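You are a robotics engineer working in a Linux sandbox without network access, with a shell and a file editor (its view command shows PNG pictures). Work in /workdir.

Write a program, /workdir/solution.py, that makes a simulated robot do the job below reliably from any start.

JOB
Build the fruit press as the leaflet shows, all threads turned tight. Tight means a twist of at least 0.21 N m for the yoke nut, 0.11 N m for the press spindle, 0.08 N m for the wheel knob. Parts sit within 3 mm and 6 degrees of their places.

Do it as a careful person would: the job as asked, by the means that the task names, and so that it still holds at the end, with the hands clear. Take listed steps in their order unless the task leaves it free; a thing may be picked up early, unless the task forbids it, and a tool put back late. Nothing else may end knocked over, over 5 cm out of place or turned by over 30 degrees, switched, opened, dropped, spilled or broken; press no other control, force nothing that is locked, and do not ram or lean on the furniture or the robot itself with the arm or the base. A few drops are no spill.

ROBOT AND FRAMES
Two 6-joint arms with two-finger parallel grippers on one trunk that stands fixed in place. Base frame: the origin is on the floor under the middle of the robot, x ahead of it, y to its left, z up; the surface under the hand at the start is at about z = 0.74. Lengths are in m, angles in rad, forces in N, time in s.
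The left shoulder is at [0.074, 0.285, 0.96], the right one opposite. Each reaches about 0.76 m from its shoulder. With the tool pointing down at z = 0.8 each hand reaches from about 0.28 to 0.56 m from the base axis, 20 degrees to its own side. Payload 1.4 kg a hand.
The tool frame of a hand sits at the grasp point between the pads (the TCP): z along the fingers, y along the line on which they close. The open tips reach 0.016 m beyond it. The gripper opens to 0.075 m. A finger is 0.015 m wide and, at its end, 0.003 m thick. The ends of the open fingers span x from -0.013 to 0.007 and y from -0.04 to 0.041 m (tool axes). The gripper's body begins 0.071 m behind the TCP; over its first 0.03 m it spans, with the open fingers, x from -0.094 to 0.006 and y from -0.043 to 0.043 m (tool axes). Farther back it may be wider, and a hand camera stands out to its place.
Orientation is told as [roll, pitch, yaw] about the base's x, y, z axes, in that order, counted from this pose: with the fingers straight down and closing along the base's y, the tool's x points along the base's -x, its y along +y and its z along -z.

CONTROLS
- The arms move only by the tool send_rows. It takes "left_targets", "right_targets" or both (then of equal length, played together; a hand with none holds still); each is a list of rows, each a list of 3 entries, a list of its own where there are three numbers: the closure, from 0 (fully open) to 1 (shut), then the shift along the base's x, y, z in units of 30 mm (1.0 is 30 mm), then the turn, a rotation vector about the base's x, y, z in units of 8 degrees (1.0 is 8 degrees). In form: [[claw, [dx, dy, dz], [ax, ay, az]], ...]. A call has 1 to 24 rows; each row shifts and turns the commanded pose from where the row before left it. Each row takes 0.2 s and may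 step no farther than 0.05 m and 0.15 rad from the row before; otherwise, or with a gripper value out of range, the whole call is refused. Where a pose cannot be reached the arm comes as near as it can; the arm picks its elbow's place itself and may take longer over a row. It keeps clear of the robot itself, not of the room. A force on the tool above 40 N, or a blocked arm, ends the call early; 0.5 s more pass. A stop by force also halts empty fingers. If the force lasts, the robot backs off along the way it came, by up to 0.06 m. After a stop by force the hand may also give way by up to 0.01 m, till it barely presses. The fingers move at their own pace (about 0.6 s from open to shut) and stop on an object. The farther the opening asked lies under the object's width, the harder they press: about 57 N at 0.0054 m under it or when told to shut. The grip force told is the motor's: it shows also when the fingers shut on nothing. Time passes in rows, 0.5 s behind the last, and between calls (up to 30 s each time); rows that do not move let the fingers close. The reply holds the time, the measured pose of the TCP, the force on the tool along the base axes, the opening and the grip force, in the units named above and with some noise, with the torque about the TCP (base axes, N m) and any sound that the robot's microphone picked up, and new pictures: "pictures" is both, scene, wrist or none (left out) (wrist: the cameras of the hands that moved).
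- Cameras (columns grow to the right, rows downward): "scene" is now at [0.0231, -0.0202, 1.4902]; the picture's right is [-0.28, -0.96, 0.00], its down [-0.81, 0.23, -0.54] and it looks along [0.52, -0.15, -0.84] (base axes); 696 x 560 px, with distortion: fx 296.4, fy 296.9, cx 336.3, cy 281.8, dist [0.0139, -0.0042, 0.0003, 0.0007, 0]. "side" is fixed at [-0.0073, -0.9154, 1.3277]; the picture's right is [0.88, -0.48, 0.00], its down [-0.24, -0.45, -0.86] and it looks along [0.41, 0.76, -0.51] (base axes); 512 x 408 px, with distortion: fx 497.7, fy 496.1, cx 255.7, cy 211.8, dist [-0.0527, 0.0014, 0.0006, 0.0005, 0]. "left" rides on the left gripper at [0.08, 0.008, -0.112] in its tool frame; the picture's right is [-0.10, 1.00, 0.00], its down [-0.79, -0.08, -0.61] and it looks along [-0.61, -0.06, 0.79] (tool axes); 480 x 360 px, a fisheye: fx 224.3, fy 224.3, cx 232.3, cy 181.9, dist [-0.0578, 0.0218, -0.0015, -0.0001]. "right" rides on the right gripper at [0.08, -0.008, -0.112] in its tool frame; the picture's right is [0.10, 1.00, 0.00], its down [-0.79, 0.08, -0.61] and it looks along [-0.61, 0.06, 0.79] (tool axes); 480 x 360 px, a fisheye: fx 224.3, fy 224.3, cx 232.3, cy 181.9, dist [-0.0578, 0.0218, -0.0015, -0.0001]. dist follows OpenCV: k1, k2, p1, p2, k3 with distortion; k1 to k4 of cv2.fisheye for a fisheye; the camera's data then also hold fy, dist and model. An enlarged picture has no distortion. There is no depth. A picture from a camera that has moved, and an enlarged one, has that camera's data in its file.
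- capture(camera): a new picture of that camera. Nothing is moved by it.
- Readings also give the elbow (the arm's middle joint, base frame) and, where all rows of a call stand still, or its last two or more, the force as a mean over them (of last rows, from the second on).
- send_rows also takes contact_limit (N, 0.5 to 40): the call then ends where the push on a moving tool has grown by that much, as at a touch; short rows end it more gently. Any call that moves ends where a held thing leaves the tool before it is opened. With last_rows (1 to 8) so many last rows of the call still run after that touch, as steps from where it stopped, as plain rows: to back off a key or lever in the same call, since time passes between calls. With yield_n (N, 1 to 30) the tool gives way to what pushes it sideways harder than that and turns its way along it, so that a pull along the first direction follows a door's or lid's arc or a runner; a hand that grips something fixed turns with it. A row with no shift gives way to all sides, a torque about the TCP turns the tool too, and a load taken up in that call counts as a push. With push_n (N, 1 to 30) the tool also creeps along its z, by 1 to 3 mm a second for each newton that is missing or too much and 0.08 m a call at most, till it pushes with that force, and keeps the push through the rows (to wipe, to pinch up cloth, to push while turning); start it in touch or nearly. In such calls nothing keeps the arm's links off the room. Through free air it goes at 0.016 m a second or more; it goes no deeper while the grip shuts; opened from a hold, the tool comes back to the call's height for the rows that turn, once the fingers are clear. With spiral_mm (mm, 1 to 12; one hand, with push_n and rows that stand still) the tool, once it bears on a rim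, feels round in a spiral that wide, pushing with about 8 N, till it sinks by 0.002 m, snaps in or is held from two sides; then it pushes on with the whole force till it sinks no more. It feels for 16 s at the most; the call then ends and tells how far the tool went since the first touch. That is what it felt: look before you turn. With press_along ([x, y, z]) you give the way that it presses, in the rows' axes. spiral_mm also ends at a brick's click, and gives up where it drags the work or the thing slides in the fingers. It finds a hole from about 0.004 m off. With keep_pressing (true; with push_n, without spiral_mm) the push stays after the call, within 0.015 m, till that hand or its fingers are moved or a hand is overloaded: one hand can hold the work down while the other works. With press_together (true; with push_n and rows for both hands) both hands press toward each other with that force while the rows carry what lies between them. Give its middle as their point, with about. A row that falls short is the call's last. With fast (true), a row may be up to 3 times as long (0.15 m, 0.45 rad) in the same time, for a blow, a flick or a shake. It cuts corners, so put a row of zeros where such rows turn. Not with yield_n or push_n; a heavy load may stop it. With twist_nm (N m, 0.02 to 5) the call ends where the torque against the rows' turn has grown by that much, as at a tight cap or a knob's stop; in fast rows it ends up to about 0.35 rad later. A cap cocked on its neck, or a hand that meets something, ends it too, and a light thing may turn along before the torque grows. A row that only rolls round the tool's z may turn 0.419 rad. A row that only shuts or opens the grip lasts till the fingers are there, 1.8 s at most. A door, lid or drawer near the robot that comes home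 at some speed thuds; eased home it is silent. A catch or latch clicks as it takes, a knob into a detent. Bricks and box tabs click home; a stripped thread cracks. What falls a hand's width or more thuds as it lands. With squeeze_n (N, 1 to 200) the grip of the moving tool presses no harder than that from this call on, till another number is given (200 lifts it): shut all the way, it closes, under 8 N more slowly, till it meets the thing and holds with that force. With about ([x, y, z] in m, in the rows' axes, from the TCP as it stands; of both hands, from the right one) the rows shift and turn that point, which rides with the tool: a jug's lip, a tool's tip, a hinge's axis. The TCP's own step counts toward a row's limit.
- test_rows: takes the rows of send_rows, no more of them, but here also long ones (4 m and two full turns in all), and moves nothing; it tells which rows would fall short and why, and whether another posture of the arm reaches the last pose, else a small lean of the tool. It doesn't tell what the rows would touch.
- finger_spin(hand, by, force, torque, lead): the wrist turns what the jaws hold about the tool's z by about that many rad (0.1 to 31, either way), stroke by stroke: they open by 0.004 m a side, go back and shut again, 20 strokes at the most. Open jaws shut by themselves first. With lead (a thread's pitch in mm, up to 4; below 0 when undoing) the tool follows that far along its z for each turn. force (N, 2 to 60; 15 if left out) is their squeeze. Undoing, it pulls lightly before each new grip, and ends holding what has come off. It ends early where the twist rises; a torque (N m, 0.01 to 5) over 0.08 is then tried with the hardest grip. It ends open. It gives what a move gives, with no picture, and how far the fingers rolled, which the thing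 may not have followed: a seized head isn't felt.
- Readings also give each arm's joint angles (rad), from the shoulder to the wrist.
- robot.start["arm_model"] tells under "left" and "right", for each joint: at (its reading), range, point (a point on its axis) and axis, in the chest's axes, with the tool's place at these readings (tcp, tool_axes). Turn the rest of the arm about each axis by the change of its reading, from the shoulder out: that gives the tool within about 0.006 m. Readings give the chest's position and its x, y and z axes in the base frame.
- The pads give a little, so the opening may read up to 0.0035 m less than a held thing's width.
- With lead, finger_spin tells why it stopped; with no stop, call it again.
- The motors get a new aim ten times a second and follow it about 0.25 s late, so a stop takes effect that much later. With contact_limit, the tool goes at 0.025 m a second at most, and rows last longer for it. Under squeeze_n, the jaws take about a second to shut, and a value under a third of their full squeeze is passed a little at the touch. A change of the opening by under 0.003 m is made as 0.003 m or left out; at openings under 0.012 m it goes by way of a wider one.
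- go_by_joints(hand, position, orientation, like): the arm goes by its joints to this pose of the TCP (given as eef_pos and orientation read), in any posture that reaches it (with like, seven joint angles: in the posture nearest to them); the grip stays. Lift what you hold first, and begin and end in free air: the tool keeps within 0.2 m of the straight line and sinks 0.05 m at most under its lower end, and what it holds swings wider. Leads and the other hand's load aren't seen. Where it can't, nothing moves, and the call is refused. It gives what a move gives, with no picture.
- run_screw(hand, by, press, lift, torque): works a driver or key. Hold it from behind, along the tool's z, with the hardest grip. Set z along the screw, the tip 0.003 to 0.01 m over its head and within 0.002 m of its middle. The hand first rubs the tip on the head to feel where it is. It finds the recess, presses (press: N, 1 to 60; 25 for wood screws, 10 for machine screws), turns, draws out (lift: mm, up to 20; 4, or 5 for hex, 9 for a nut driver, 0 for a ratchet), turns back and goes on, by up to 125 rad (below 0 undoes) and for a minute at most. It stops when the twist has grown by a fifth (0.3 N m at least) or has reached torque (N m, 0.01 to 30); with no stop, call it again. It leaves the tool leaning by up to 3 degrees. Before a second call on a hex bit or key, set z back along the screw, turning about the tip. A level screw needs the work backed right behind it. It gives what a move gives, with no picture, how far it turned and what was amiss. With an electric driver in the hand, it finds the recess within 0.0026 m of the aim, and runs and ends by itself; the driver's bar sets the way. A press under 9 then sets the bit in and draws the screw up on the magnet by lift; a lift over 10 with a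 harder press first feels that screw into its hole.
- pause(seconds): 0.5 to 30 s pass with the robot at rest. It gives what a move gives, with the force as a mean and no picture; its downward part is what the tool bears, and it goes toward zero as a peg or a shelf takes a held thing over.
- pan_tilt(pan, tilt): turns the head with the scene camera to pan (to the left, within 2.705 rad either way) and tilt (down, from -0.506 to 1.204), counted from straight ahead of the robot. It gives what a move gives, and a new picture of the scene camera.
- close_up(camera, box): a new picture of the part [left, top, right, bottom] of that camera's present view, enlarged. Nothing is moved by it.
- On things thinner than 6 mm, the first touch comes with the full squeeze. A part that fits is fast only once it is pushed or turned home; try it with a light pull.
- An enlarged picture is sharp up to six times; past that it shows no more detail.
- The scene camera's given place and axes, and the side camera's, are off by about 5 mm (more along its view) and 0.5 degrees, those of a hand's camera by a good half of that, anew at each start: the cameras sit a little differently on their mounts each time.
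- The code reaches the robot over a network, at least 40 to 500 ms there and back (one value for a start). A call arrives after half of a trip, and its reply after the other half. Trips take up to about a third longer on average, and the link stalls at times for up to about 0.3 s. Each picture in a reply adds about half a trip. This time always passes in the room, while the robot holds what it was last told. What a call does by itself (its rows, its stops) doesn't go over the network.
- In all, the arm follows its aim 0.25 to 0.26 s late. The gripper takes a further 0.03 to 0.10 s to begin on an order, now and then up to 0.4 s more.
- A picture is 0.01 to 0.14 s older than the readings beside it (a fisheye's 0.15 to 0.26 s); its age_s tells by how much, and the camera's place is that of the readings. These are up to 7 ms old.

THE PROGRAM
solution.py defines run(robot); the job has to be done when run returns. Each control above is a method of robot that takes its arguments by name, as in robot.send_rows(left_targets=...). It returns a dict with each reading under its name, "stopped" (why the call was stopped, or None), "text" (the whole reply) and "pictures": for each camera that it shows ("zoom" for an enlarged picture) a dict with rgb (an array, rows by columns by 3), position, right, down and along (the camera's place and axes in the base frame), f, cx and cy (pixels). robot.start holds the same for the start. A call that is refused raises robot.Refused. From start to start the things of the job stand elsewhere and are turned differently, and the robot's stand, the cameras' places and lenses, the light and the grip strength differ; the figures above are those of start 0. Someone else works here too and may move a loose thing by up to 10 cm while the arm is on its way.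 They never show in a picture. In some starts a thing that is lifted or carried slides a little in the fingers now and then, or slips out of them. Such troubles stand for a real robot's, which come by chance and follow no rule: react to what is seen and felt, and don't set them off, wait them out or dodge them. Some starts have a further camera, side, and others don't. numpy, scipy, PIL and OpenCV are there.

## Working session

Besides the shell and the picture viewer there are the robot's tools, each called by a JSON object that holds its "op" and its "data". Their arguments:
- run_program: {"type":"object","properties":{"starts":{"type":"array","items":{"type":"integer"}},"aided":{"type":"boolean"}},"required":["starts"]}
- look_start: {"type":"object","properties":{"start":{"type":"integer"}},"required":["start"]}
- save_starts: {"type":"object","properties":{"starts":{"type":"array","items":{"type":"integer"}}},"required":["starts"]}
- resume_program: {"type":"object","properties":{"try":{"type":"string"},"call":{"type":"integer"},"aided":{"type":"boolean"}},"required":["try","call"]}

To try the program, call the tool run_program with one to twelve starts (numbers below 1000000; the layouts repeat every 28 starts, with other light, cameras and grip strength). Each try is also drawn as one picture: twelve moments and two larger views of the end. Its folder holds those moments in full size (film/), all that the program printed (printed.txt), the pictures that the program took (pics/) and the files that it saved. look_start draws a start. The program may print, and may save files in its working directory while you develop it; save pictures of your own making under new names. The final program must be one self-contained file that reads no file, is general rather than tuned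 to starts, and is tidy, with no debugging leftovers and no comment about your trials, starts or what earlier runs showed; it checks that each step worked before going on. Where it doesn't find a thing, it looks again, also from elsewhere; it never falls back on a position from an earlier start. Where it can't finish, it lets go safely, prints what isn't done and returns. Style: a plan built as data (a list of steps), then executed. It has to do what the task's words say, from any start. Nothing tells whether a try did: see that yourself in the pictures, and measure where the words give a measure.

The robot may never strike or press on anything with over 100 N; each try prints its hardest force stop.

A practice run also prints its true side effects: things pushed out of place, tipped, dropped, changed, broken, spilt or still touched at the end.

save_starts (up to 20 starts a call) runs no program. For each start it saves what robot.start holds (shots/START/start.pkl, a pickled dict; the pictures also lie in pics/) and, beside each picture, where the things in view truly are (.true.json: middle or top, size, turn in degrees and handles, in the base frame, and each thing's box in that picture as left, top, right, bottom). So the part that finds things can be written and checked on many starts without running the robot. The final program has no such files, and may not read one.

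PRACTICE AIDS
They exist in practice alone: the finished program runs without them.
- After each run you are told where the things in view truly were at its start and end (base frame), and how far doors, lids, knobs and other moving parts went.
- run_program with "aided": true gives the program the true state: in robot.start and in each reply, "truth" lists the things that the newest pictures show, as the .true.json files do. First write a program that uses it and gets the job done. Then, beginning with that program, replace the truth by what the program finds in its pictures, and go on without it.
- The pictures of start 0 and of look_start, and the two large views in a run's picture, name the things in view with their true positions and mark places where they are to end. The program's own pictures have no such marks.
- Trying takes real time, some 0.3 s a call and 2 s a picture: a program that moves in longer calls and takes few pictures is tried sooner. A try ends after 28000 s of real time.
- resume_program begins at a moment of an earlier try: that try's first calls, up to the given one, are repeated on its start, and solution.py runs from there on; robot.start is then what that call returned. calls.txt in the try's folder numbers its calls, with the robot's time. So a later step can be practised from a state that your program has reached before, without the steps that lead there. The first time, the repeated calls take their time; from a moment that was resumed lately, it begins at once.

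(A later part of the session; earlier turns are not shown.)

```bash
cd /workdir; cat src/h_arm.py src/c_parts.py
```

```text
# ---------------------------------------------------------------- the hand

PAD = np.array([0.5, 0, -10]) * MM      # the middle of the pads
WIDEST = 75 * MM
FINGER_SECTIONS = ((-16, 4, 2.8), (0, 17, 5), (12, 29, 8), (30, 47, 14), (70, 95, 26))     # z, back edge, thickness
FINGER_OUTLINE = np.array([(35, 0, 28), (25.1, 0, 14), (17.8, 0, 2), (9.2, 0, -8), (4, 0, -13.6), (-7, 0, -13.6),
                           (-7, 2.7, -13.6), (-7, 3.7, -8), (-7, 5, -1), (-7, 6.2, 6), (-7, 7.7, 14), (-7, 11.9, 24)])


def finger_shape(side):
    return Shape([hull([(x, side * y, z) for z, back, thickness in pair for x in (-7, back) for y in (0, thickness)])
                  for pair in zip(FINGER_SECTIONS, FINGER_SECTIONS[1:])])


FINGERS = {side: finger_shape(side) for side in (-1, 1)}
FINGER_TIPS = {side: Shape(FINGERS[side].solids[:1]).cloud(2.5 * MM) for side in (-1, 1)}
FINGER_BACKS = {side: Shape(FINGERS[side].solids[1:]).cloud(6 * MM) for side in (-1, 1)}
PALM = Shape([prism(rectangle(100, 86), 70, 101, place=at(44), show=''), prism(30, 101, 190, place=at(44), show='')])
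PALM_CLOUD = np.vstack([PALM.cloud(9 * MM), Shape([prism(rectangle(34, 44), 108, 140, place=at(-86))]).cloud(7 * MM)])


def hand_clouds(opening):
    """Points on the fingertips, and on the rest of the hand."""
    tips, backs = (np.vstack([cloud[side] + [0, side * opening / 2, 0] for side in cloud])
                   for cloud in (FINGER_TIPS, FINGER_BACKS))
    return tips, np.vstack([backs, PALM_CLOUD])


# ---------------------------------------------------------------- an arm

class Calibration:
    """Where a hand truly is at given motor angles: a Kalman filter on the arm's errors, fed by the hand's camera."""
    OFFSET, PLAY, SCALE, DRIFT, STAND, TOOL = (slice(6 * k, 6 * k + 6) for k in range(6))
    MIDDLE, PIVOT = np.array([0, 0.3, 1.5, 1.2, 0, 0]), pose((0.45, -0.1, TABLE_Z))
    WANDER = np.array([2, 2.5, 3, 4, 4, 4]) * 1e-3

    def __init__(self, hand):
        self.hand, self.last, self.looks = hand, self.MIDDLE, 0
        self.errors = np.zeros(36)
        self.errors[self.PLAY] = -0.004
        self.covariance = np.diag(np.r_[np.array([1.2, 1.2, 1.5, 2.5, 2.5, 2.5]) * DEG, [0.004] * 6, [0.008] * 6,
                                        self.WANDER, doubt((6, 6, 1.5), (0.1, 0.1, 0.5)), doubt(1, 0.3)] ** 2)

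    def _stand(self):
        return self.PIVOT @ offset(self.errors[self.STAND]) @ inv(self.PIVOT)

    def _true(self, joints):
        e = self.errors
        return joints + e[self.OFFSET] + e[self.DRIFT] + e[self.SCALE] * (joints - self.MIDDLE)

    def pose_at(self, joints):
        return self._stand() @ forward(self.hand, self._true(joints)) @ offset(self.errors[self.TOOL])

    def joints_for(self, T):
        true = inverse(self.hand, inv(self._stand()) @ T @ inv(offset(self.errors[self.TOOL])))
        return true - (self._true(true) - true) / (1 + self.errors[self.SCALE])

    def freedom(self, motors, sides):
        """Readies the filter for a picture; gives how far the hand may be from where it is thought to be."""
        kept = np.ones(36)
        kept[self.DRIFT] = 0.9 * np.exp(-norm(motors - self.last) / 0.6)
        self.errors, self.covariance, self.last = self.errors * kept, self.covariance * np.outer(kept, kept), motors
        self.covariance[self.DRIFT, self.DRIFT] += np.diag(self.WANDER ** 2 * (1 - kept[self.DRIFT] ** 2))
        joints = motors + self.errors[self.PLAY] * sides
        T = self.pose_at(joints)
        J = np.kron(np.eye(2), T[:3, :3].T) @ jacobian(self.hand, self._true(joints))
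        self._rates = np.hstack([J, J * sides, J * (joints - self.MIDDLE), J, adjoint(inv(T) @ self.PIVOT), np.eye(6)])
        return Freedom(T, np.linalg.cholesky(self._rates @ self.covariance @ self._rates.T
                                             + np.diag(doubt(0.1, 0.03) ** 2)))

    def learn(self, sides, free, amounts, covariance):
        """Takes in the fit of the freedom that was given out last."""
        gain = self.covariance @ self._rates.T @ inv(free.spread).T
        seen = free.motion(amounts) @ free.pivot
        for _ in range(2):
            miss = twist_of(inv(self.pose_at(self.last + self.errors[self.PLAY] * sides)) @ seen)
            self.errors = self.errors + gain @ np.linalg.solve(free.spread, miss)
        self.covariance = self.covariance - gain @ (np.eye(6) - covariance) @ gain.T
        self.looks += 1


class Blocked(Failed):
    """A move ended early."""


class Arm:
    """Moves one arm. Friction and play make each joint trail its command on the side it last moved from."""
    FRICTION = np.array([5, 15, 12, 9, 7, 7]) * 1e-3        # rad
    STIFFNESS = np.array([80, 80, 80, 10, 10, 10])          # N m / rad
    BACK_OFF = np.array([6, 8, 8, 10, 10, 10]) * 1e-3       # rad

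    def __init__(self, robot, hand):
        self.robot, self.hand, self.calibration = robot, hand, Calibration(hand)
        self.sides, self.closure, self.parked = np.zeros(6), 0.0, False
        self.held = self.held_width = None      # the thing in the hand, and its width between the pads
        self.hold = self.first_hold = None      # its pose in the hand: as last seen, and as it was taken
        self.take(robot.start)
        self.aim, self.target, self.farthest = forward(hand, self.motors), self.joints, self.joints
        self.lens = View(robot.start['pictures'][hand])
        self.mount = inv(self.aim) @ self.lens.pose

    def take(self, reply):
        roll, pitch, yaw = reply[f'{self.hand}_orientation']
        self.motors = inverse(self.hand, pose(reply[f'{self.hand}_eef_pos'], rz(yaw) @ ry(pitch) @ rx(roll)))
        self.opening = reply[f'{self.hand}_width']
        self.force, self.moment = (np.array(reply[f'{self.hand}_{name}']) for name in ('force', 'moment'))
        return reply

    @property
    def play(self):
        return self.calibration.errors[Calibration.PLAY]

    @property
    def joints(self):
        return self.motors + self.play * self.sides

    @property
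    def pose(self):
        return self.calibration.pose_at(self.joints)

    @property
    def emptied(self):
        """Whether the thing that it held has slipped out."""
        return self.held is not None and self.opening < self.held_width - 4.5 * MM

    def joints_for(self, T):
        return self.calibration.joints_for(T)

    def _rows(self, command, fast):
        """The rows from the present aim to the pose at these motor angles."""
        goal = forward(self.hand, np.clip(command, JOINT_LOW - [0, 0, 0.1, 0, 0, 0], JOINT_HIGH))
        shift, turn = goal[:3, 3] - self.aim[:3, 3], rlog(goal[:3, :3] @ self.aim[:3, :3].T)
        count = int(max(norm(shift) / 0.0495, norm(turn) / 0.149) / (3 if fast else 1)) + 1
        self.aim = goal
        return [[self.closure, (shift / count / 0.03).tolist(), (turn / count / (8 * DEG)).tolist()]] * count

    def _command(self, joints, lead=0.0):
        return joints + (self.FRICTION - self.play) * self.sides + lead

    def _send(self, rows, **options):
        for first in range(0, len(rows), 24):
            reply = self.take(self.robot.send_rows(**{f'{self.hand}_targets': rows[first:first + 24]}, **options))
            if reply['stopped']:
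                self.resume(1.0)
                self.take(self.robot.pause(seconds=1))
                raise Blocked(f"the {self.hand} arm {reply['stopped']}")

    def resume(self, share):
        """After a move through free air: takes the place where the arm came to rest as that of its command."""
        self.aim = blend(self.aim, forward(self.hand, self._command(self.joints)), share)
        self.target = self.farthest = self.joints

    def _rest(self):
        return [self.closure, [0, 0, 0], [0, 0, 0]]

    def follow(self, path, exact=True, lead=0.0, still=0, jaws=None, **options):
        """Goes through these joint angles, after setting the jaws. lead is added to the commands, to bear a force."""
        rows, self.parked = [], False
        if jaws is not None:
            self.set_opening(jaws)
            rows.append(self._rest())
        for joints in path:
            sides = np.where((joints - self.farthest) * self.sides < -0.002, -self.sides, self.sides)
            sides = np.where(sides == 0, np.sign(joints - self.target), sides)
            self.farthest = np.where((joints - self.farthest) * sides > 0, joints, self.farthest)
            turned, self.sides = (sides != self.sides).any(), sides
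            if turned and exact:
                rows += self._rows(self._command(self.target, lead), options.get('fast'))
            rows += self._rows(self._command(joints, lead), options.get('fast'))
            self.target = joints
        self._send(rows + [self._rest()] * still, **options)

    def straight(self, T, step=0.02, start=()):
        """The joint angles along a straight way to T from the last target, or from the end of the path start."""
        start = self.calibration.pose_at([self.target, *start][-1])
        twist = twist_of(inv(start) @ T)
        count = int(max(norm(twist[:3]) / step, norm(twist[3:]) / 0.1)) + 1
        path = self.joints_for(np.array([blend(start, T, (k + 1) / count) for k in range(count)]))
        if joint_room(path).min() < -0.05:
            raise Failed(f'the {self.hand} arm does not reach that far')
        return list(path)

    def run_up(self, T):
        """The last two steps to T, such that each joint arrives the way it will go on when the hand is lowered."""
        joints = self.joints_for(T)
        onward = self.joints_for(raised(T, -0.01)) - joints
        sides = np.where(np.abs(onward) > 0.002, np.sign(onward), [1, 1, 1, -1, -1, 1])
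        return [joints - sides * self.BACK_OFF, joints]

    def miss(self, T):
        """How far the pads, and what they hold, are from where they would be with the hand at T."""
        points = np.vstack([PAD, apply(self.hold, self.held.kind.shape.skin[::9])]) if self.held else PAD[None]
        return norm(apply(self.pose, points) - apply(T, points), axis=1).max()

    def arrive(self, path, T):
        """Goes along the path and on to T, which is in free air."""
        self.follow([*path, *self.run_up(T)], exact=False, still=1)
        self.resume(0.4 if self.miss(T) < 2.5 * MM else 0.8)

    def come_down(self, T, height=12 * MM):
        """Goes to that height over T, or as high as it reaches, and from there slowly down to T."""
        line = self.joints_for(np.array([raised(T, z) for z in np.arange(0, height + MM, 3 * MM)]))
        line = line[:max(1, np.argmax(np.r_[joint_room(line), -1] < 0))]
        top = self.calibration.pose_at(line[-1])
        now = self.calibration.pose_at(self.target)
        way = self.straight(raised(now, min(top[2, 3] - now[2, 3], 0.012)), 6 * MM) if now[2, 3] < top[2, 3] - 4 * MM else []
        self.follow([*way, *self.straight(top, start=way[-1:])[:-1], self.run_up(top)[0], *line[::-1]], still=1)

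    def settle(self, T, tolerance, tries=2):
        """Brings the hand to T, which is in free air, till it is within the tolerance."""
        for _ in range(tries):
            if self.miss(T) > tolerance:
                self.come_down(T)
                self.resume(0.3 if self.miss(T) < 2.5 * MM else 0.7)

    def set_opening(self, opening):
        """Takes effect with the next move."""
        self.closure = float(np.clip(1 - opening / WIDEST, 0, 1))

    def jaws(self, opening):
        self.set_opening(opening)
        self._send([self._rest()])

    def cloud(self, opening=None):
        """Points all over the hand and what it holds."""
        held = [apply(self.hold, self.held.kind.shape.skin)] if self.held else []
        return np.vstack([*hand_clouds(opening or self.opening), *held])

    def screens(self):
        """The hand itself, which hides a part of its camera's view."""
        T = self.pose
        return [Item(PALM, T, rides=True)] + [Item(FINGERS[side], T @ pose((0, side * self.opening / 2, 0)), rides=True)
                                              for side in FINGERS]

    def picture(self, points=None, half=100):
        """A picture of the hand's camera: the whole, or an enlarged one of that many px around these points."""
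        if points is None:
            view = View(self.robot.capture(camera=self.hand)['pictures'][self.hand])
        else:
            self.lens.pose = self.pose @ self.mount
            pixels, room = self.lens.project(points), np.array([165, 150]) - half
            middle = np.clip((pixels.min(0) + pixels.max(0)) / 2, self.lens.centre - room, self.lens.centre + room)
            box = np.r_[middle - half, middle + half].tolist()
            view = View(self.robot.close_up(camera=self.hand, box=box)['pictures']['zoom'])
        view.pose = self.pose @ self.mount
        return view

    def find_fingers(self):
        """Measures how the camera sits on the hand, by the outline of the fingers; true where that worked."""
        self.jaws(0.07)
        view = self.picture(np.array([apply(self.pose, (0, side * 0.04, 0)) for side in FINGERS]), 80)
        outlines = [Item(Shape([wire((FINGER_OUTLINE + [0, self.opening / MM / 2, 0]) * [1, side, 1])]), self.pose)
                    for side in FINGERS]
        camera = freedom(view.pose, (2, 2, 3), 0.2)
        fit = Fit(view, outlines, camera).search()
        if min(item.match for item in outlines) < 0.55:
            return False
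        self.mount = inv(self.pose) @ fit.moved(camera) @ view.pose
        return True


# ---------------------------------------------------------------- the parts (mm)

POST_X, POST_SHOULDER, STUD_TOP, DISH_FLOOR = 94.2, 142.0, 172.0, 22.0
SIEVE_FLOOR, SIEVE_TOP, STAVE_RING, STAVE_LENGTH = 3.0, 18.0, 50.0, 76.0
HOOP_SKIRT, BLOCK_TOP, CAP_SOCKET, CAP_HEIGHT, YOKE_TOP, BUSH_TOP = 12.0, 84.0, 13.5, 17.0, 16.0, 24.0
THREAD_FOOT, HEX_FOOT, HEX_TOP, SQUARE_TOP, SPINDLE_TOP, WHEEL_TOP = 33.5, 64.2, 82.5, 94.8, 108.0, 12.1
HUB_TOP, RACK_FLOOR, HOLDER_FLOOR, NUT_LEAD_IN, KNOB_LEAD_IN = 13.0, 8.0, 7.5, 6.0, 5.0

# log(red / green) and log(blue / green), less the table's; how far they may stray; how pale they may get
COLOURS = {'table': (0, 0, 0.12, 0), 'cream': (0.14, -0.23, 0.07, 0.7), 'steel': (0.12, -0.13, 0.05, 0.8),
           'green': (-0.42, -0.25, 0.2, 0.5), 'wood': (0.41, -0.52, 0.11, 0.55), 'brown': (0.42, -0.33, 0.12, 0.6),
           'copper': (0.62, -0.55, 0.14, 0.4), 'brass': (0.32, -1.1, 0.17, 0.35), 'red': (1.4, -0.3, 0.3, 0.45),
           'black': (0.1, -0.1, 0.12, 0.7)}


def around(count, place, phase=0.0):
    """Copies of a place, evenly turned about z."""
    return [at(R=rz(phase + 2 * np.pi * k / count)) @ place for k in range(count)]


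def base_shape():
    """Which of its two like sides bears the spout is left open."""
    solids = [prism(79.8, 18.5, 33, 75.1, show='tT'), prism(75.1, 3, DISH_FLOOR, show='t')]
    solids += [prism(rectangle(4.4, 11), DISH_FLOOR, 25.6, place=place, show='tb')
               for place in around(4, at(64.4), np.pi / 4)]
    for side in around(2, at()):
        solids += [prism(5, 0, 22, place=side @ at(0, -80, 17, rx(np.pi / 2)), show=''),
                   prism(rectangle(31.4, 28.5), 0, 20.8, place=side @ at(93.7), show='tb'),
                   prism(7.4, 20.8, POST_SHOULDER, place=side @ at(POST_X)),
                   prism(3.8, POST_SHOULDER, STUD_TOP, place=side @ at(POST_X), show='ts')]
    return Shape(solids)


def sieve_shape():
    side = np.array([[45.6, 12.4], [54.4, 12.4]])
    wedge = np.vstack([side, (side * [1, -1] @ rz(np.pi / 5)[:2, :2].T)[::-1]])
    walls = ((57.4, 55.9, SIEVE_TOP, 'tbsT'), (55.9, 54.4, 16.4, 'T'), (45.6, 44.1, 16.4, 'tb'), (44.1, 42.6, SIEVE_TOP, 'tTBS'))
    return Shape([prism(60.4, 0, SIEVE_FLOOR, show='t')]
                 + [prism(polygon(10, outer), SIEVE_FLOOR, top, polygon(10, inner), show=show)
                    for outer, inner, top, show in walls]
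                 + [prism(wedge, SIEVE_FLOOR, 17, place=place, show='t') for place in around(10, at())])


def rack_shape():
    return Shape([prism(rectangle(95.7, 272.4), 0, RACK_FLOOR, show='b'),
                  prism(rectangle(46.5, 272.4), RACK_FLOOR, 23.7, show='ts')]
                 + [prism(rectangle(14.9, 272.4), RACK_FLOOR, 23.7, place=place, show='ts')
                    for place in around(2, at(40.4))])


def yoke_shape():
    bar = prism(rectangle(214.3, 26), 0, YOKE_TOP)
    bar.mark(4.4, around(2, at(POST_X, z=YOKE_TOP)))
    return Shape([bar, prism(12.6, YOKE_TOP, BUSH_TOP, 8.8, show='tbsT')])


def spindle_shape():
    return Shape([prism(5.8, 0, THREAD_FOOT, show='bs'), prism(6.9, THREAD_FOOT, HEX_FOOT, show='s'),
                  prism(polygon(6, 10.8), HEX_FOOT, HEX_TOP), prism(rectangle(9, 9), HEX_TOP, SQUARE_TOP),
                  prism(2.4, SQUARE_TOP, SPINDLE_TOP)])


def wheel_shape():
    return Shape([prism(45.8, 0, WHEEL_TOP, 36.1), prism(rectangle(20, 20), 0, HUB_TOP, rectangle(10.2, 10.2))]
                 + [prism(rectangle(26.5, 7.2), 2.9, 9.5, place=place, show='tb') for place in around(4, at(23.2))])


def pinch(x, y, z, axis_deg, width):
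    """A place for the pads: a frame between them whose y is the closing line, and the width there."""
    return at(x, y, z, rz((axis_deg - 90) * DEG)), width * MM


@dataclass(eq=False)
class Kind:
    """What is known of a part before it is seen."""
    name: str
    shape: Shape
    colours: tuple
    looks: int               # turns about z at which it looks the same; 0 where it is round
    folds: int               # turns about z at which it fits the hand and its place
    pinches: tuple = ()
    twins: int = 1           # further turns at which it looks much the same
    rests: tuple = ()        # how it may lie after a fall
    makeshifts: tuple = ()   # pinches that only do for bringing it to where it is taken anew
    topples: bool = False    # whether it stands badly on the bare table


BASE = Kind('base', base_shape(), ('cream', 'green', 'steel'), 2, 2,
            tuple(pinch(*77.5 * heading(angle * DEG)[:2], 31, angle, 4.7) for angle in range(30, 151, 10)), 2)
SIEVE = Kind('sieve', sieve_shape(), ('steel',), 10, 10, (pinch(STAVE_RING, 0, 11, 0, 14.8),))
STAVE = Kind('stave', Shape([prism(rectangle(7.8, 23.6), 0, STAVE_LENGTH)]), ('wood',), 2, 2,
             (pinch(0, 0, 70, 0, 8),), makeshifts=(pinch(0, 0, 68, 90, 23.6),), topples=True)
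HOOP = Kind('hoop', Shape([prism(polygon(10, 58.4), HOOP_SKIRT, 14.9, polygon(10, 45.6), show='tTB'),
                           prism(polygon(10, 58.4), 0, HOOP_SKIRT, polygon(10, 55), show='bs')]),
            ('steel',), 10, 10, (pinch(52.2, 0, 13, 0, 12.7),))
BLOCK = Kind('block', Shape([prism(40.1, 0, 13.5), prism(13.8, 13.5, BLOCK_TOP)]), ('wood',), 0, 24,
             (pinch(0, 0, 76, 0, 27.6),))
CAP = Kind('cap', Shape([prism(17.2, 0, CAP_HEIGHT)]), ('copper',), 0, 24, (pinch(0, 0, 12, 0, 34.2),))
YOKE = Kind('yoke', yoke_shape(), ('green', 'brass'), 2, 2, (pinch(0, 0, 11, 90, 26),),
            makeshifts=(pinch(0, 0, 23, 0, 25.2), pinch(28, 0, 12, 90, 26), pinch(45, 0, 12, 90, 26)))
NUT = Kind('nut', Shape([prism(8, 0, 3.4, show=''), prism(14.6, 3.4, 15.5, 4.2, show='tbsT')], 0.85), ('brass',), 0, 24,
           (pinch(0, 0, 10.5, 0, 29.6),))
SPINDLE = Kind('spindle', spindle_shape(), ('steel',), 2, 6, (pinch(0, 0, 75, 0, 21.6),), 12, topples=True)
WHEEL = Kind('wheel', wheel_shape(), ('red',), 4, 4, (pinch(29, 29, 11, 45, 9.7),))
KNOB = Kind('knob', Shape([prism(9, 0, 2.5, show=''), prism(13.2, 2.5, 14.8), prism(9.1, 13.8, 14.8, show='t')], 0.65),
            ('black',), 0, 24, (pinch(0, 0, 10.5, 0, 26.4),))
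RACK = Kind('rack', rack_shape(), ('brown', 'wood'), 2, 2)
HOLDER = Kind('holder', Shape([prism(rectangle(59.2, 59.2), 0, HOLDER_FLOOR, show='tb'),
                               prism(15.7, HOLDER_FLOOR, 33.4, 6.4, show='tbsT')]), ('brown',), 4, 4)

LEAST_MATCH = {BASE: 0.45, RACK: 0.5, SIEVE: 0.5, HOOP: 0.6, BLOCK: 0.7, YOKE: 0.7, HOLDER: 0.5, WHEEL: 0.55, CAP: 0.78,
               NUT: 0.62, KNOB: 0.72, STAVE: 0.7, SPINDLE: 0.6}      # share of edges that have to be in a picture
RACK_SLOTS = [at(row, 55 * k, RACK_FLOOR) for row in (-28.1, 28.1) for k in range(-2, 3)]
```

```bash
cd /workdir; cat src/i_planner.py
```

```text
# ---------------------------------------------------------------- planning moves

@dataclass
class Thread:
    torque: float               # N m that count as tight
    travel: float               # from where it starts to where it is tight
    pitch: float


@dataclass(eq=False)
class Place:
    """Where a thing is to go."""
    support: Thing              # None for the table
    local: np.ndarray           # the pose there
    gates: tuple = ()           # where the thing enters something on its way down: height over the place, and play
    thread: Thread = None

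    @property
    def pose(self):
        return self.support.pose @ self.local if self.support else self.local

    @property
    def slack(self):
        play = min([play for _, play in self.gates], default=0) / MM
        return doubt((play, play, 0.4), (1.5, 1.5, 2)) if self.support else ON_TABLE

    @property
    def entry(self):
        """Where the thing is set down; a threaded one goes on from there by turning."""
        return raised(self.pose, self.thread.travel if self.thread else 0)


@dataclass
class Grasp:
    arm: Arm
    pose: np.ndarray            # of the hand
    turn: float                 # of the pinch about the thing's z, a multiple of its fold
    width: float                # of the thing between the pads
    gap: float                  # beside it, for each finger on its way in and out
    cost: float
    firm: bool                  # or a makeshift

    @property
    def opening(self):
        return self.width + 2 * self.gap


@dataclass
class Move:
    take: Grasp
    give: Grasp
    place: Place
    cost: float

    @property
    def fold(self):
        """How the thing will be turned in its place."""
        return at(R=rz(self.give.turn - self.take.turn))


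def cheapest(options):
    return min(filter(None, options), key=lambda option: option.cost, default=None)


def turned_about(T, centre, angle):
    """The pose T, turned about the upright through the centre."""
    return pose(centre, rz(angle)) @ pose(-centre) @ T


class Planner:
    TILTS = np.arange(-70, 71, 10) * DEG                    # of the hand on a thing, about the closing line
    GAPS = ((10 * MM, 0.0), (6 * MM, 0.4), (3.5 * MM, 1.5))     # and their costs
    LEAST_ROOM, TRAVEL_HEIGHT, HANDOVER_COST = 0.03, 0.11, 3.0
    TUCKED = np.array([-0.15, 1.2, 1.45, 0.0])              # the joints between azimuth and roll

    def __init__(self, world, arms):
        self.world, self.arms = world, arms

    @staticmethod
    def arm_clear(arm, joints, terrain):
        elbow, knuckle, wrist = chain(arm.hand, joints)[1][2:5]
        return terrain.clear(np.vstack([np.linspace(elbow, knuckle, 7)[2:], wrist]), 45)

    def hand_fits(self, arm, T, opening, terrain):
        tips, rest = hand_clouds(opening)
        return (terrain.clear(apply(T, tips), 2, 0.5) and terrain.clear(apply(T, rest), 4, 2)
                and self.arm_clear(arm, arm.joints_for(T), terrain))

    @staticmethod
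    def rise(points, terrain, margin=8):
        """How far the points have to be lifted to be clear of everything."""
        return max(0.0, margin * MM - terrain.above(points, margin).min())

    def headroom(self, arm, T, cloud, terrain):
        """How high over T the hand is well clear of everything, as far as it reaches."""
        heights = np.linspace(0, self.rise(apply(T, cloud), terrain, 15), 12)
        room = joint_room(arm.joints_for(np.array([raised(T, height) for height in heights])))
        return heights[np.argmax(np.r_[room[1:], -1] < 0.01)]

    @staticmethod
    def holding(arm, T, grasp):
        """The pose of the hand at which the thing in it is at T; a round thing may be turned any way."""
        hand = T @ inv(arm.hold)
        return hand if arm.held.kind.looks else turned_about(hand, T[:3, 3], yaw_of(grasp.pose @ inv(hand)))

    def sweep(self, arm, T, centre, way, limit=3.3):
        """How far the hand can turn from T about the upright through the centre, that way round."""
        angles = np.arange(0.1, limit, 0.1)
        room = joint_room(arm.joints_for(np.array([turned_about(T, centre, way * angle) for angle in angles])))
        return 0.1 * np.argmax(np.r_[room, -1] < self.LEAST_ROOM)

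    def grasps(self, kind, T, terrain, rise, threaded=False, only=None):
        """For each arm and way to hold a thing at T, the best grasp from which the hand can rise that far."""
        styles = list(itertools.product(kind.pinches + kind.makeshifts, (0, np.pi) if kind.looks else (0,), self.TILTS))
        firm = len(styles) * len(kind.pinches) // len(kind.pinches + kind.makeshifts)
        holds = np.array([frame @ at(R=rz(flip) @ ry(-tilt)) @ pose(-PAD) for (frame, _), flip, tilt in styles])
        poses = T @ np.array(around(kind.folds, at()))[:, None] @ holds
        lifted, lean = pose(UP * rise) @ poses, np.arccos(np.clip(poses[..., 2, 2], -1, 1))
        found = {}
        for arm in self.arms:
            joints = arm.joints_for(poses)
            room = np.minimum(joint_room(joints), joint_room(arm.joints_for(lifted)))
            costs = (lean / (25 * DEG)) ** 2 + 0.25 / (room.clip(0, 0.5) + 0.05) + 0.1 * joints[..., 5] ** 2 * (not threaded)
            for fold, style in sorted(zip(*np.nonzero((room > self.LEAST_ROOM) & (lean < 62 * DEG))), key=costs.item):
                hand, cost, width = poses[fold, style], costs[fold, style], styles[style][0][1]
                best = found.get((arm, style))
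                if (best and best.cost <= cost) or (only is not None and (arm, style) not in only):
                    continue
                cost += style >= firm
                if threaded:
                    stroke = self.sweep(arm, hand, T[:3, 3], -1)
                    cost += 3.3 - stroke if stroke >= 1.2 else np.inf
                for gap, more in self.GAPS:
                    if cost + more < (best.cost if best else np.inf) and self.hand_fits(arm, hand, width + 2 * gap, terrain):
                        found[arm, style] = Grasp(arm, hand, 2 * np.pi * fold / kind.folds, width, gap, cost + more, style < firm)
                        break
        return found

    def grasps_at(self, thing, T, without, threaded=False, only=None):
        """The grasps on a thing at T, given the terrain without it."""
        shape = thing.kind.shape
        rise = self.rise(apply(T, shape.skin), without)
        return self.grasps(thing.kind, T, Terrain(without.heights, [(shape, T)]), rise, threaded, only)

    @staticmethod
    def pair(takes, gives, place):
        return cheapest(Move(take, gives[key], place, take.cost + gives[key].cost)
                        for key, take in takes.items() if key in gives)

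    def stops(self, thing, without, spacing=0.045):
        """Free places where a thing can stand for a while."""
        shape = thing.kind.shape
        spots = ground_grid(spacing)
        spots = spots[self.world.room_around(spots) > 0.05]
        turns = np.arange(4) * np.pi / 4 if thing.kind.folds == 2 else [0]
        places = [Place(None, flat(x, y, turn)) for x, y, _ in spots for turn in turns]
        places = [place for place in places if without.clear(apply(place.pose, shape.skin), 18, -1)
                  and self.world.room_around(apply(place.pose, shape.skin)).min() > 0.025]
        homes = [home for home in self.world.homes(thing) if without.clear(apply(home.pose, shape.skin * 0.8), 0, -3)]
        return homes + places

    def move(self, thing, places):
        """The next move that brings a thing to one of the places: straight, or to a stop where it is taken anew."""
        without = self.world.terrain([thing])
        takes = self.grasps_at(thing, thing.pose, without)
        gives = {place: {key: grasp for key, grasp in self.grasps_at(thing, place.entry, without, bool(place.thread)).items()
                         if grasp.firm} for place in places}
        ends = [grasp for grasps in gives.values() for grasp in grasps.values()]
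        if not takes or not ends:
            raise Failed(f'no hand gets at the {thing.name}' if ends else f'no hand gets the {thing.name} to its place')
        best = cheapest(self.pair(takes, gives[place], place) for place in places)
        easiest = cheapest(takes.values()), cheapest(ends)
        if not best or best.cost > sum(grasp.cost for grasp in easiest) + self.HANDOVER_COST + 1.5:
            stops = sorted(self.stops(thing, without), key=lambda stop: (stop.support is None) * 0.1 + max(
                abs(norm(stop.pose[:2, 3] - SHOULDER[grasp.arm.hand][:2]) - 0.36) for grasp in easiest))
            for stop in stops[:16]:
                there = self.grasps_at(thing, stop.pose, without)
                first = self.pair(takes, there, stop)
                second = cheapest(self.pair(there, gives[place], place) for place in places)
                if first and second:
                    first.cost += second.cost + self.HANDOVER_COST + 3 * (thing.kind.topples and stop.support is None)
                    best = cheapest([best, first])
        if not best:
            raise Failed(f'there is no way to bring the {thing.name} to its place')
        return best

    def move_aside(self, thing, keep_free, goal):
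        """A move that takes a thing off the ground that these shapes cover, to where it is handy for the goal."""
        without = self.world.terrain([thing])
        takes = self.grasps_at(thing, thing.pose, without)
        shoulder = min(SHOULDER.values(), key=lambda shoulder: norm(shoulder - goal))
        stops = sorted(self.stops(thing, Terrain(without.heights, keep_free), 0.025),
                       key=lambda stop: abs(norm(stop.pose[:2, 3] - shoulder[:2]) - 0.33)
                       + 0.3 * norm(stop.pose[:3, 3] - thing.pose[:3, 3]))
        after = Terrain(without.heights, keep_free[-1:])
        for stop in stops:
            move = self.pair(takes, self.grasps_at(thing, stop.pose, after, only=takes), stop)
            if move and move.cost < cheapest(takes.values()).cost + 4:
                return move
        raise Failed(f'there is no room for the {thing.name}')

    def site(self):
        """Where to pull the base so that the hands reach over it, and what lies in the way."""
        world = self.world
        start, outline = world.base.pose, apply(world.base.pose, BASE.shape.cloud(8 * MM)) * [1, 1, 0] + UP * TABLE_Z
        near_rack = min(HANDS, key=lambda hand: norm(SHOULDER[hand] - world.rack.middle))
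        loose = [thing for thing in world.located([world.base, world.rack, world.holder])]
        fixed = world.terrain([world.base, *loose], walls=False)
        skins = {thing: apply(thing.pose, thing.kind.shape.skin[::3]) * [1, 1, 0] + UP * TABLE_Z for thing in loose}
        footprint = Terrain(0 * world.floor, [(BASE.shape, start)])

        def reach_cost(point):
            away = {hand: norm(point[:2] - SHOULDER[hand][:2]) for hand in HANDS}
            return 40 * max(0, min(away.values()) - 0.385) + 15 * max(0, away[near_rack] - 0.41)
        best = (reach_cost(start[:3, 3]) - 0.4, start, [])
        for angle in yaw_of(start) + np.r_[30:151:5, 210:331:5] * DEG:
            in_way = set()
            for shift in np.outer(np.arange(0.01, 0.3, 0.01), heading(angle)):
                if world.room_around(start[:3, 3] + shift) < 0.07 or not fixed.clear(outline + shift, 15, -1):
                    break
                in_way |= {thing for thing in loose if not footprint.clear(skins[thing] - shift, 15, -1)}
                cost = reach_cost(start[:3, 3] + shift) + 2 * norm(shift) + sum(
                    0.1 + 10 * thing.kind.shape.radius for thing in in_way)
                if cost < best[0]:
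                    best = (cost, shifted(start, shift), [thing for thing in loose if thing in in_way])
        return best[1:]

    def pull(self, goal):
        """A grasp on the base's rim, on the side toward the goal."""
        base, terrain = self.world.base, self.world.terrain()
        shift = goal[:3, 3] - base.pose[:3, 3]
        options = []
        for pinch_place in itertools.product(BASE.pinches, around(2, at())):
            (frame, width), side = pinch_place
            askew = abs(wrap(bearing(apply(base.pose @ side, frame[:3, 3]) - base.pose[:3, 3]) - bearing(shift)))
            if askew < 16 * DEG:
                rim = Kind('rim', BASE.shape, (), 1, 1, ((side @ frame, width),))
                ends = self.grasps(rim, goal, self.world.terrain([base], [(BASE.shape, goal)]), 0.03)
                move = self.pair(self.grasps(rim, base.pose, terrain, 0.03), ends, None)
                options += [(move.cost + 10 * askew, move.take)] if move else []
        if not options:
            raise Failed('no hand gets at the rim of the press base')
        return min(options, key=lambda option: option[0])[1]

    def outlook(self, arm, point, side=0.0):
        """A pose well over everything from which the hand's camera looks at the point, turned about that far aside."""
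        terrain, cloud = self.world.terrain(), np.vstack(hand_clouds(WIDEST))
        turns = sorted(np.arange(-180, 180, 20) * DEG, key=lambda turn: abs(turn - side))
        for turn, height, tilt in itertools.product(turns, (0.22, 0.17, 0.26), (0, 20 * DEG, -20 * DEG)):
            R = rz(bearing(point - SHOULDER[arm.hand]) + turn) @ ry(-tilt)
            ray = R @ arm.mount[:3, 2]
            T = pose(point + ray * height / ray[2], R)
            joints = arm.joints_for(T)
            if (joint_room(joints) > 0.1 and terrain.clear(apply(T, cloud), 45 if arm.calibration.looks < 2 else 20)
                    and self.arm_clear(arm, joints, terrain)):
                return T
        return None

    def route(self, arm, T, opening=None):
        """Joint angles that lead to T: straight up, across above everything, and straight down."""
        terrain, begin = self.world.terrain(), arm.calibration.pose_at(arm.target)
        cloud = arm.cloud(opening)
        if joint_room(arm.joints_for(T)) < -0.03:
            raise Failed(f'the {arm.hand} arm does not reach that far')
        far = norm(T[:2, 3] - begin[:2, 3]) > 0.05

        def upward(end, cloud, margin, spare):
            points = apply(end, cloud)
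            needed = self.rise(points, terrain, margin)
            wanted = max(needed + spare, far * (TABLE_Z + self.TRAVEL_HEIGHT - points[:, 2].min()))
            heights = np.linspace(0, wanted, int(np.ceil(wanted / 0.02)) + 1)
            path = arm.joints_for(np.array([raised(end, height) for height in heights]))
            reached = np.argmax(np.r_[joint_room(path[1:]), -1] < 0)
            return list(path[:reached + 1]) if heights[reached] >= needed - 2 * MM else None

        def across(corners, margin):
            path = []
            for a, b in zip(corners, corners[1:]):
                ends = [forward(arm.hand, joints) for joints in (a, (a + b) / 2, b)]
                steps = [twist_of(inv(A) @ B) for A, B in zip(ends, ends[1:])]
                count = int(sum(max(norm(step[:3]) / 0.042, norm(step[3:]) / 0.13) for step in steps)) + 1
                fine = np.linspace(a, b, 3 * count + 1)[1:]
                if not all(terrain.clear(apply(arm.calibration.pose_at(joints), cloud), margin, margin - 2)
                           and self.arm_clear(arm, joints, terrain) for joints in fine):
                    return None
                path += list(fine[2::3])
            return path

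        for margin, spare in itertools.product((15, 8, 3), (0.0, 0.05)):
            up, down = upward(begin, arm.cloud(), margin, spare), upward(T, cloud, margin, spare)
            for share in (0, 0.2, 0.4, 0.7, 1) if up and down else ():
                corners = [end + share * (np.r_[end[0], self.TUCKED, end[5]] - end) for end in (up[-1], down[-1])]
                path = across([up[-1], *(corners if share else ()), down[-1]], margin)
                if path:
                    return up[1:], path + down[::-1] * (len(down) > 1)
        raise Failed(f'the {arm.hand} arm finds no clear way')
```

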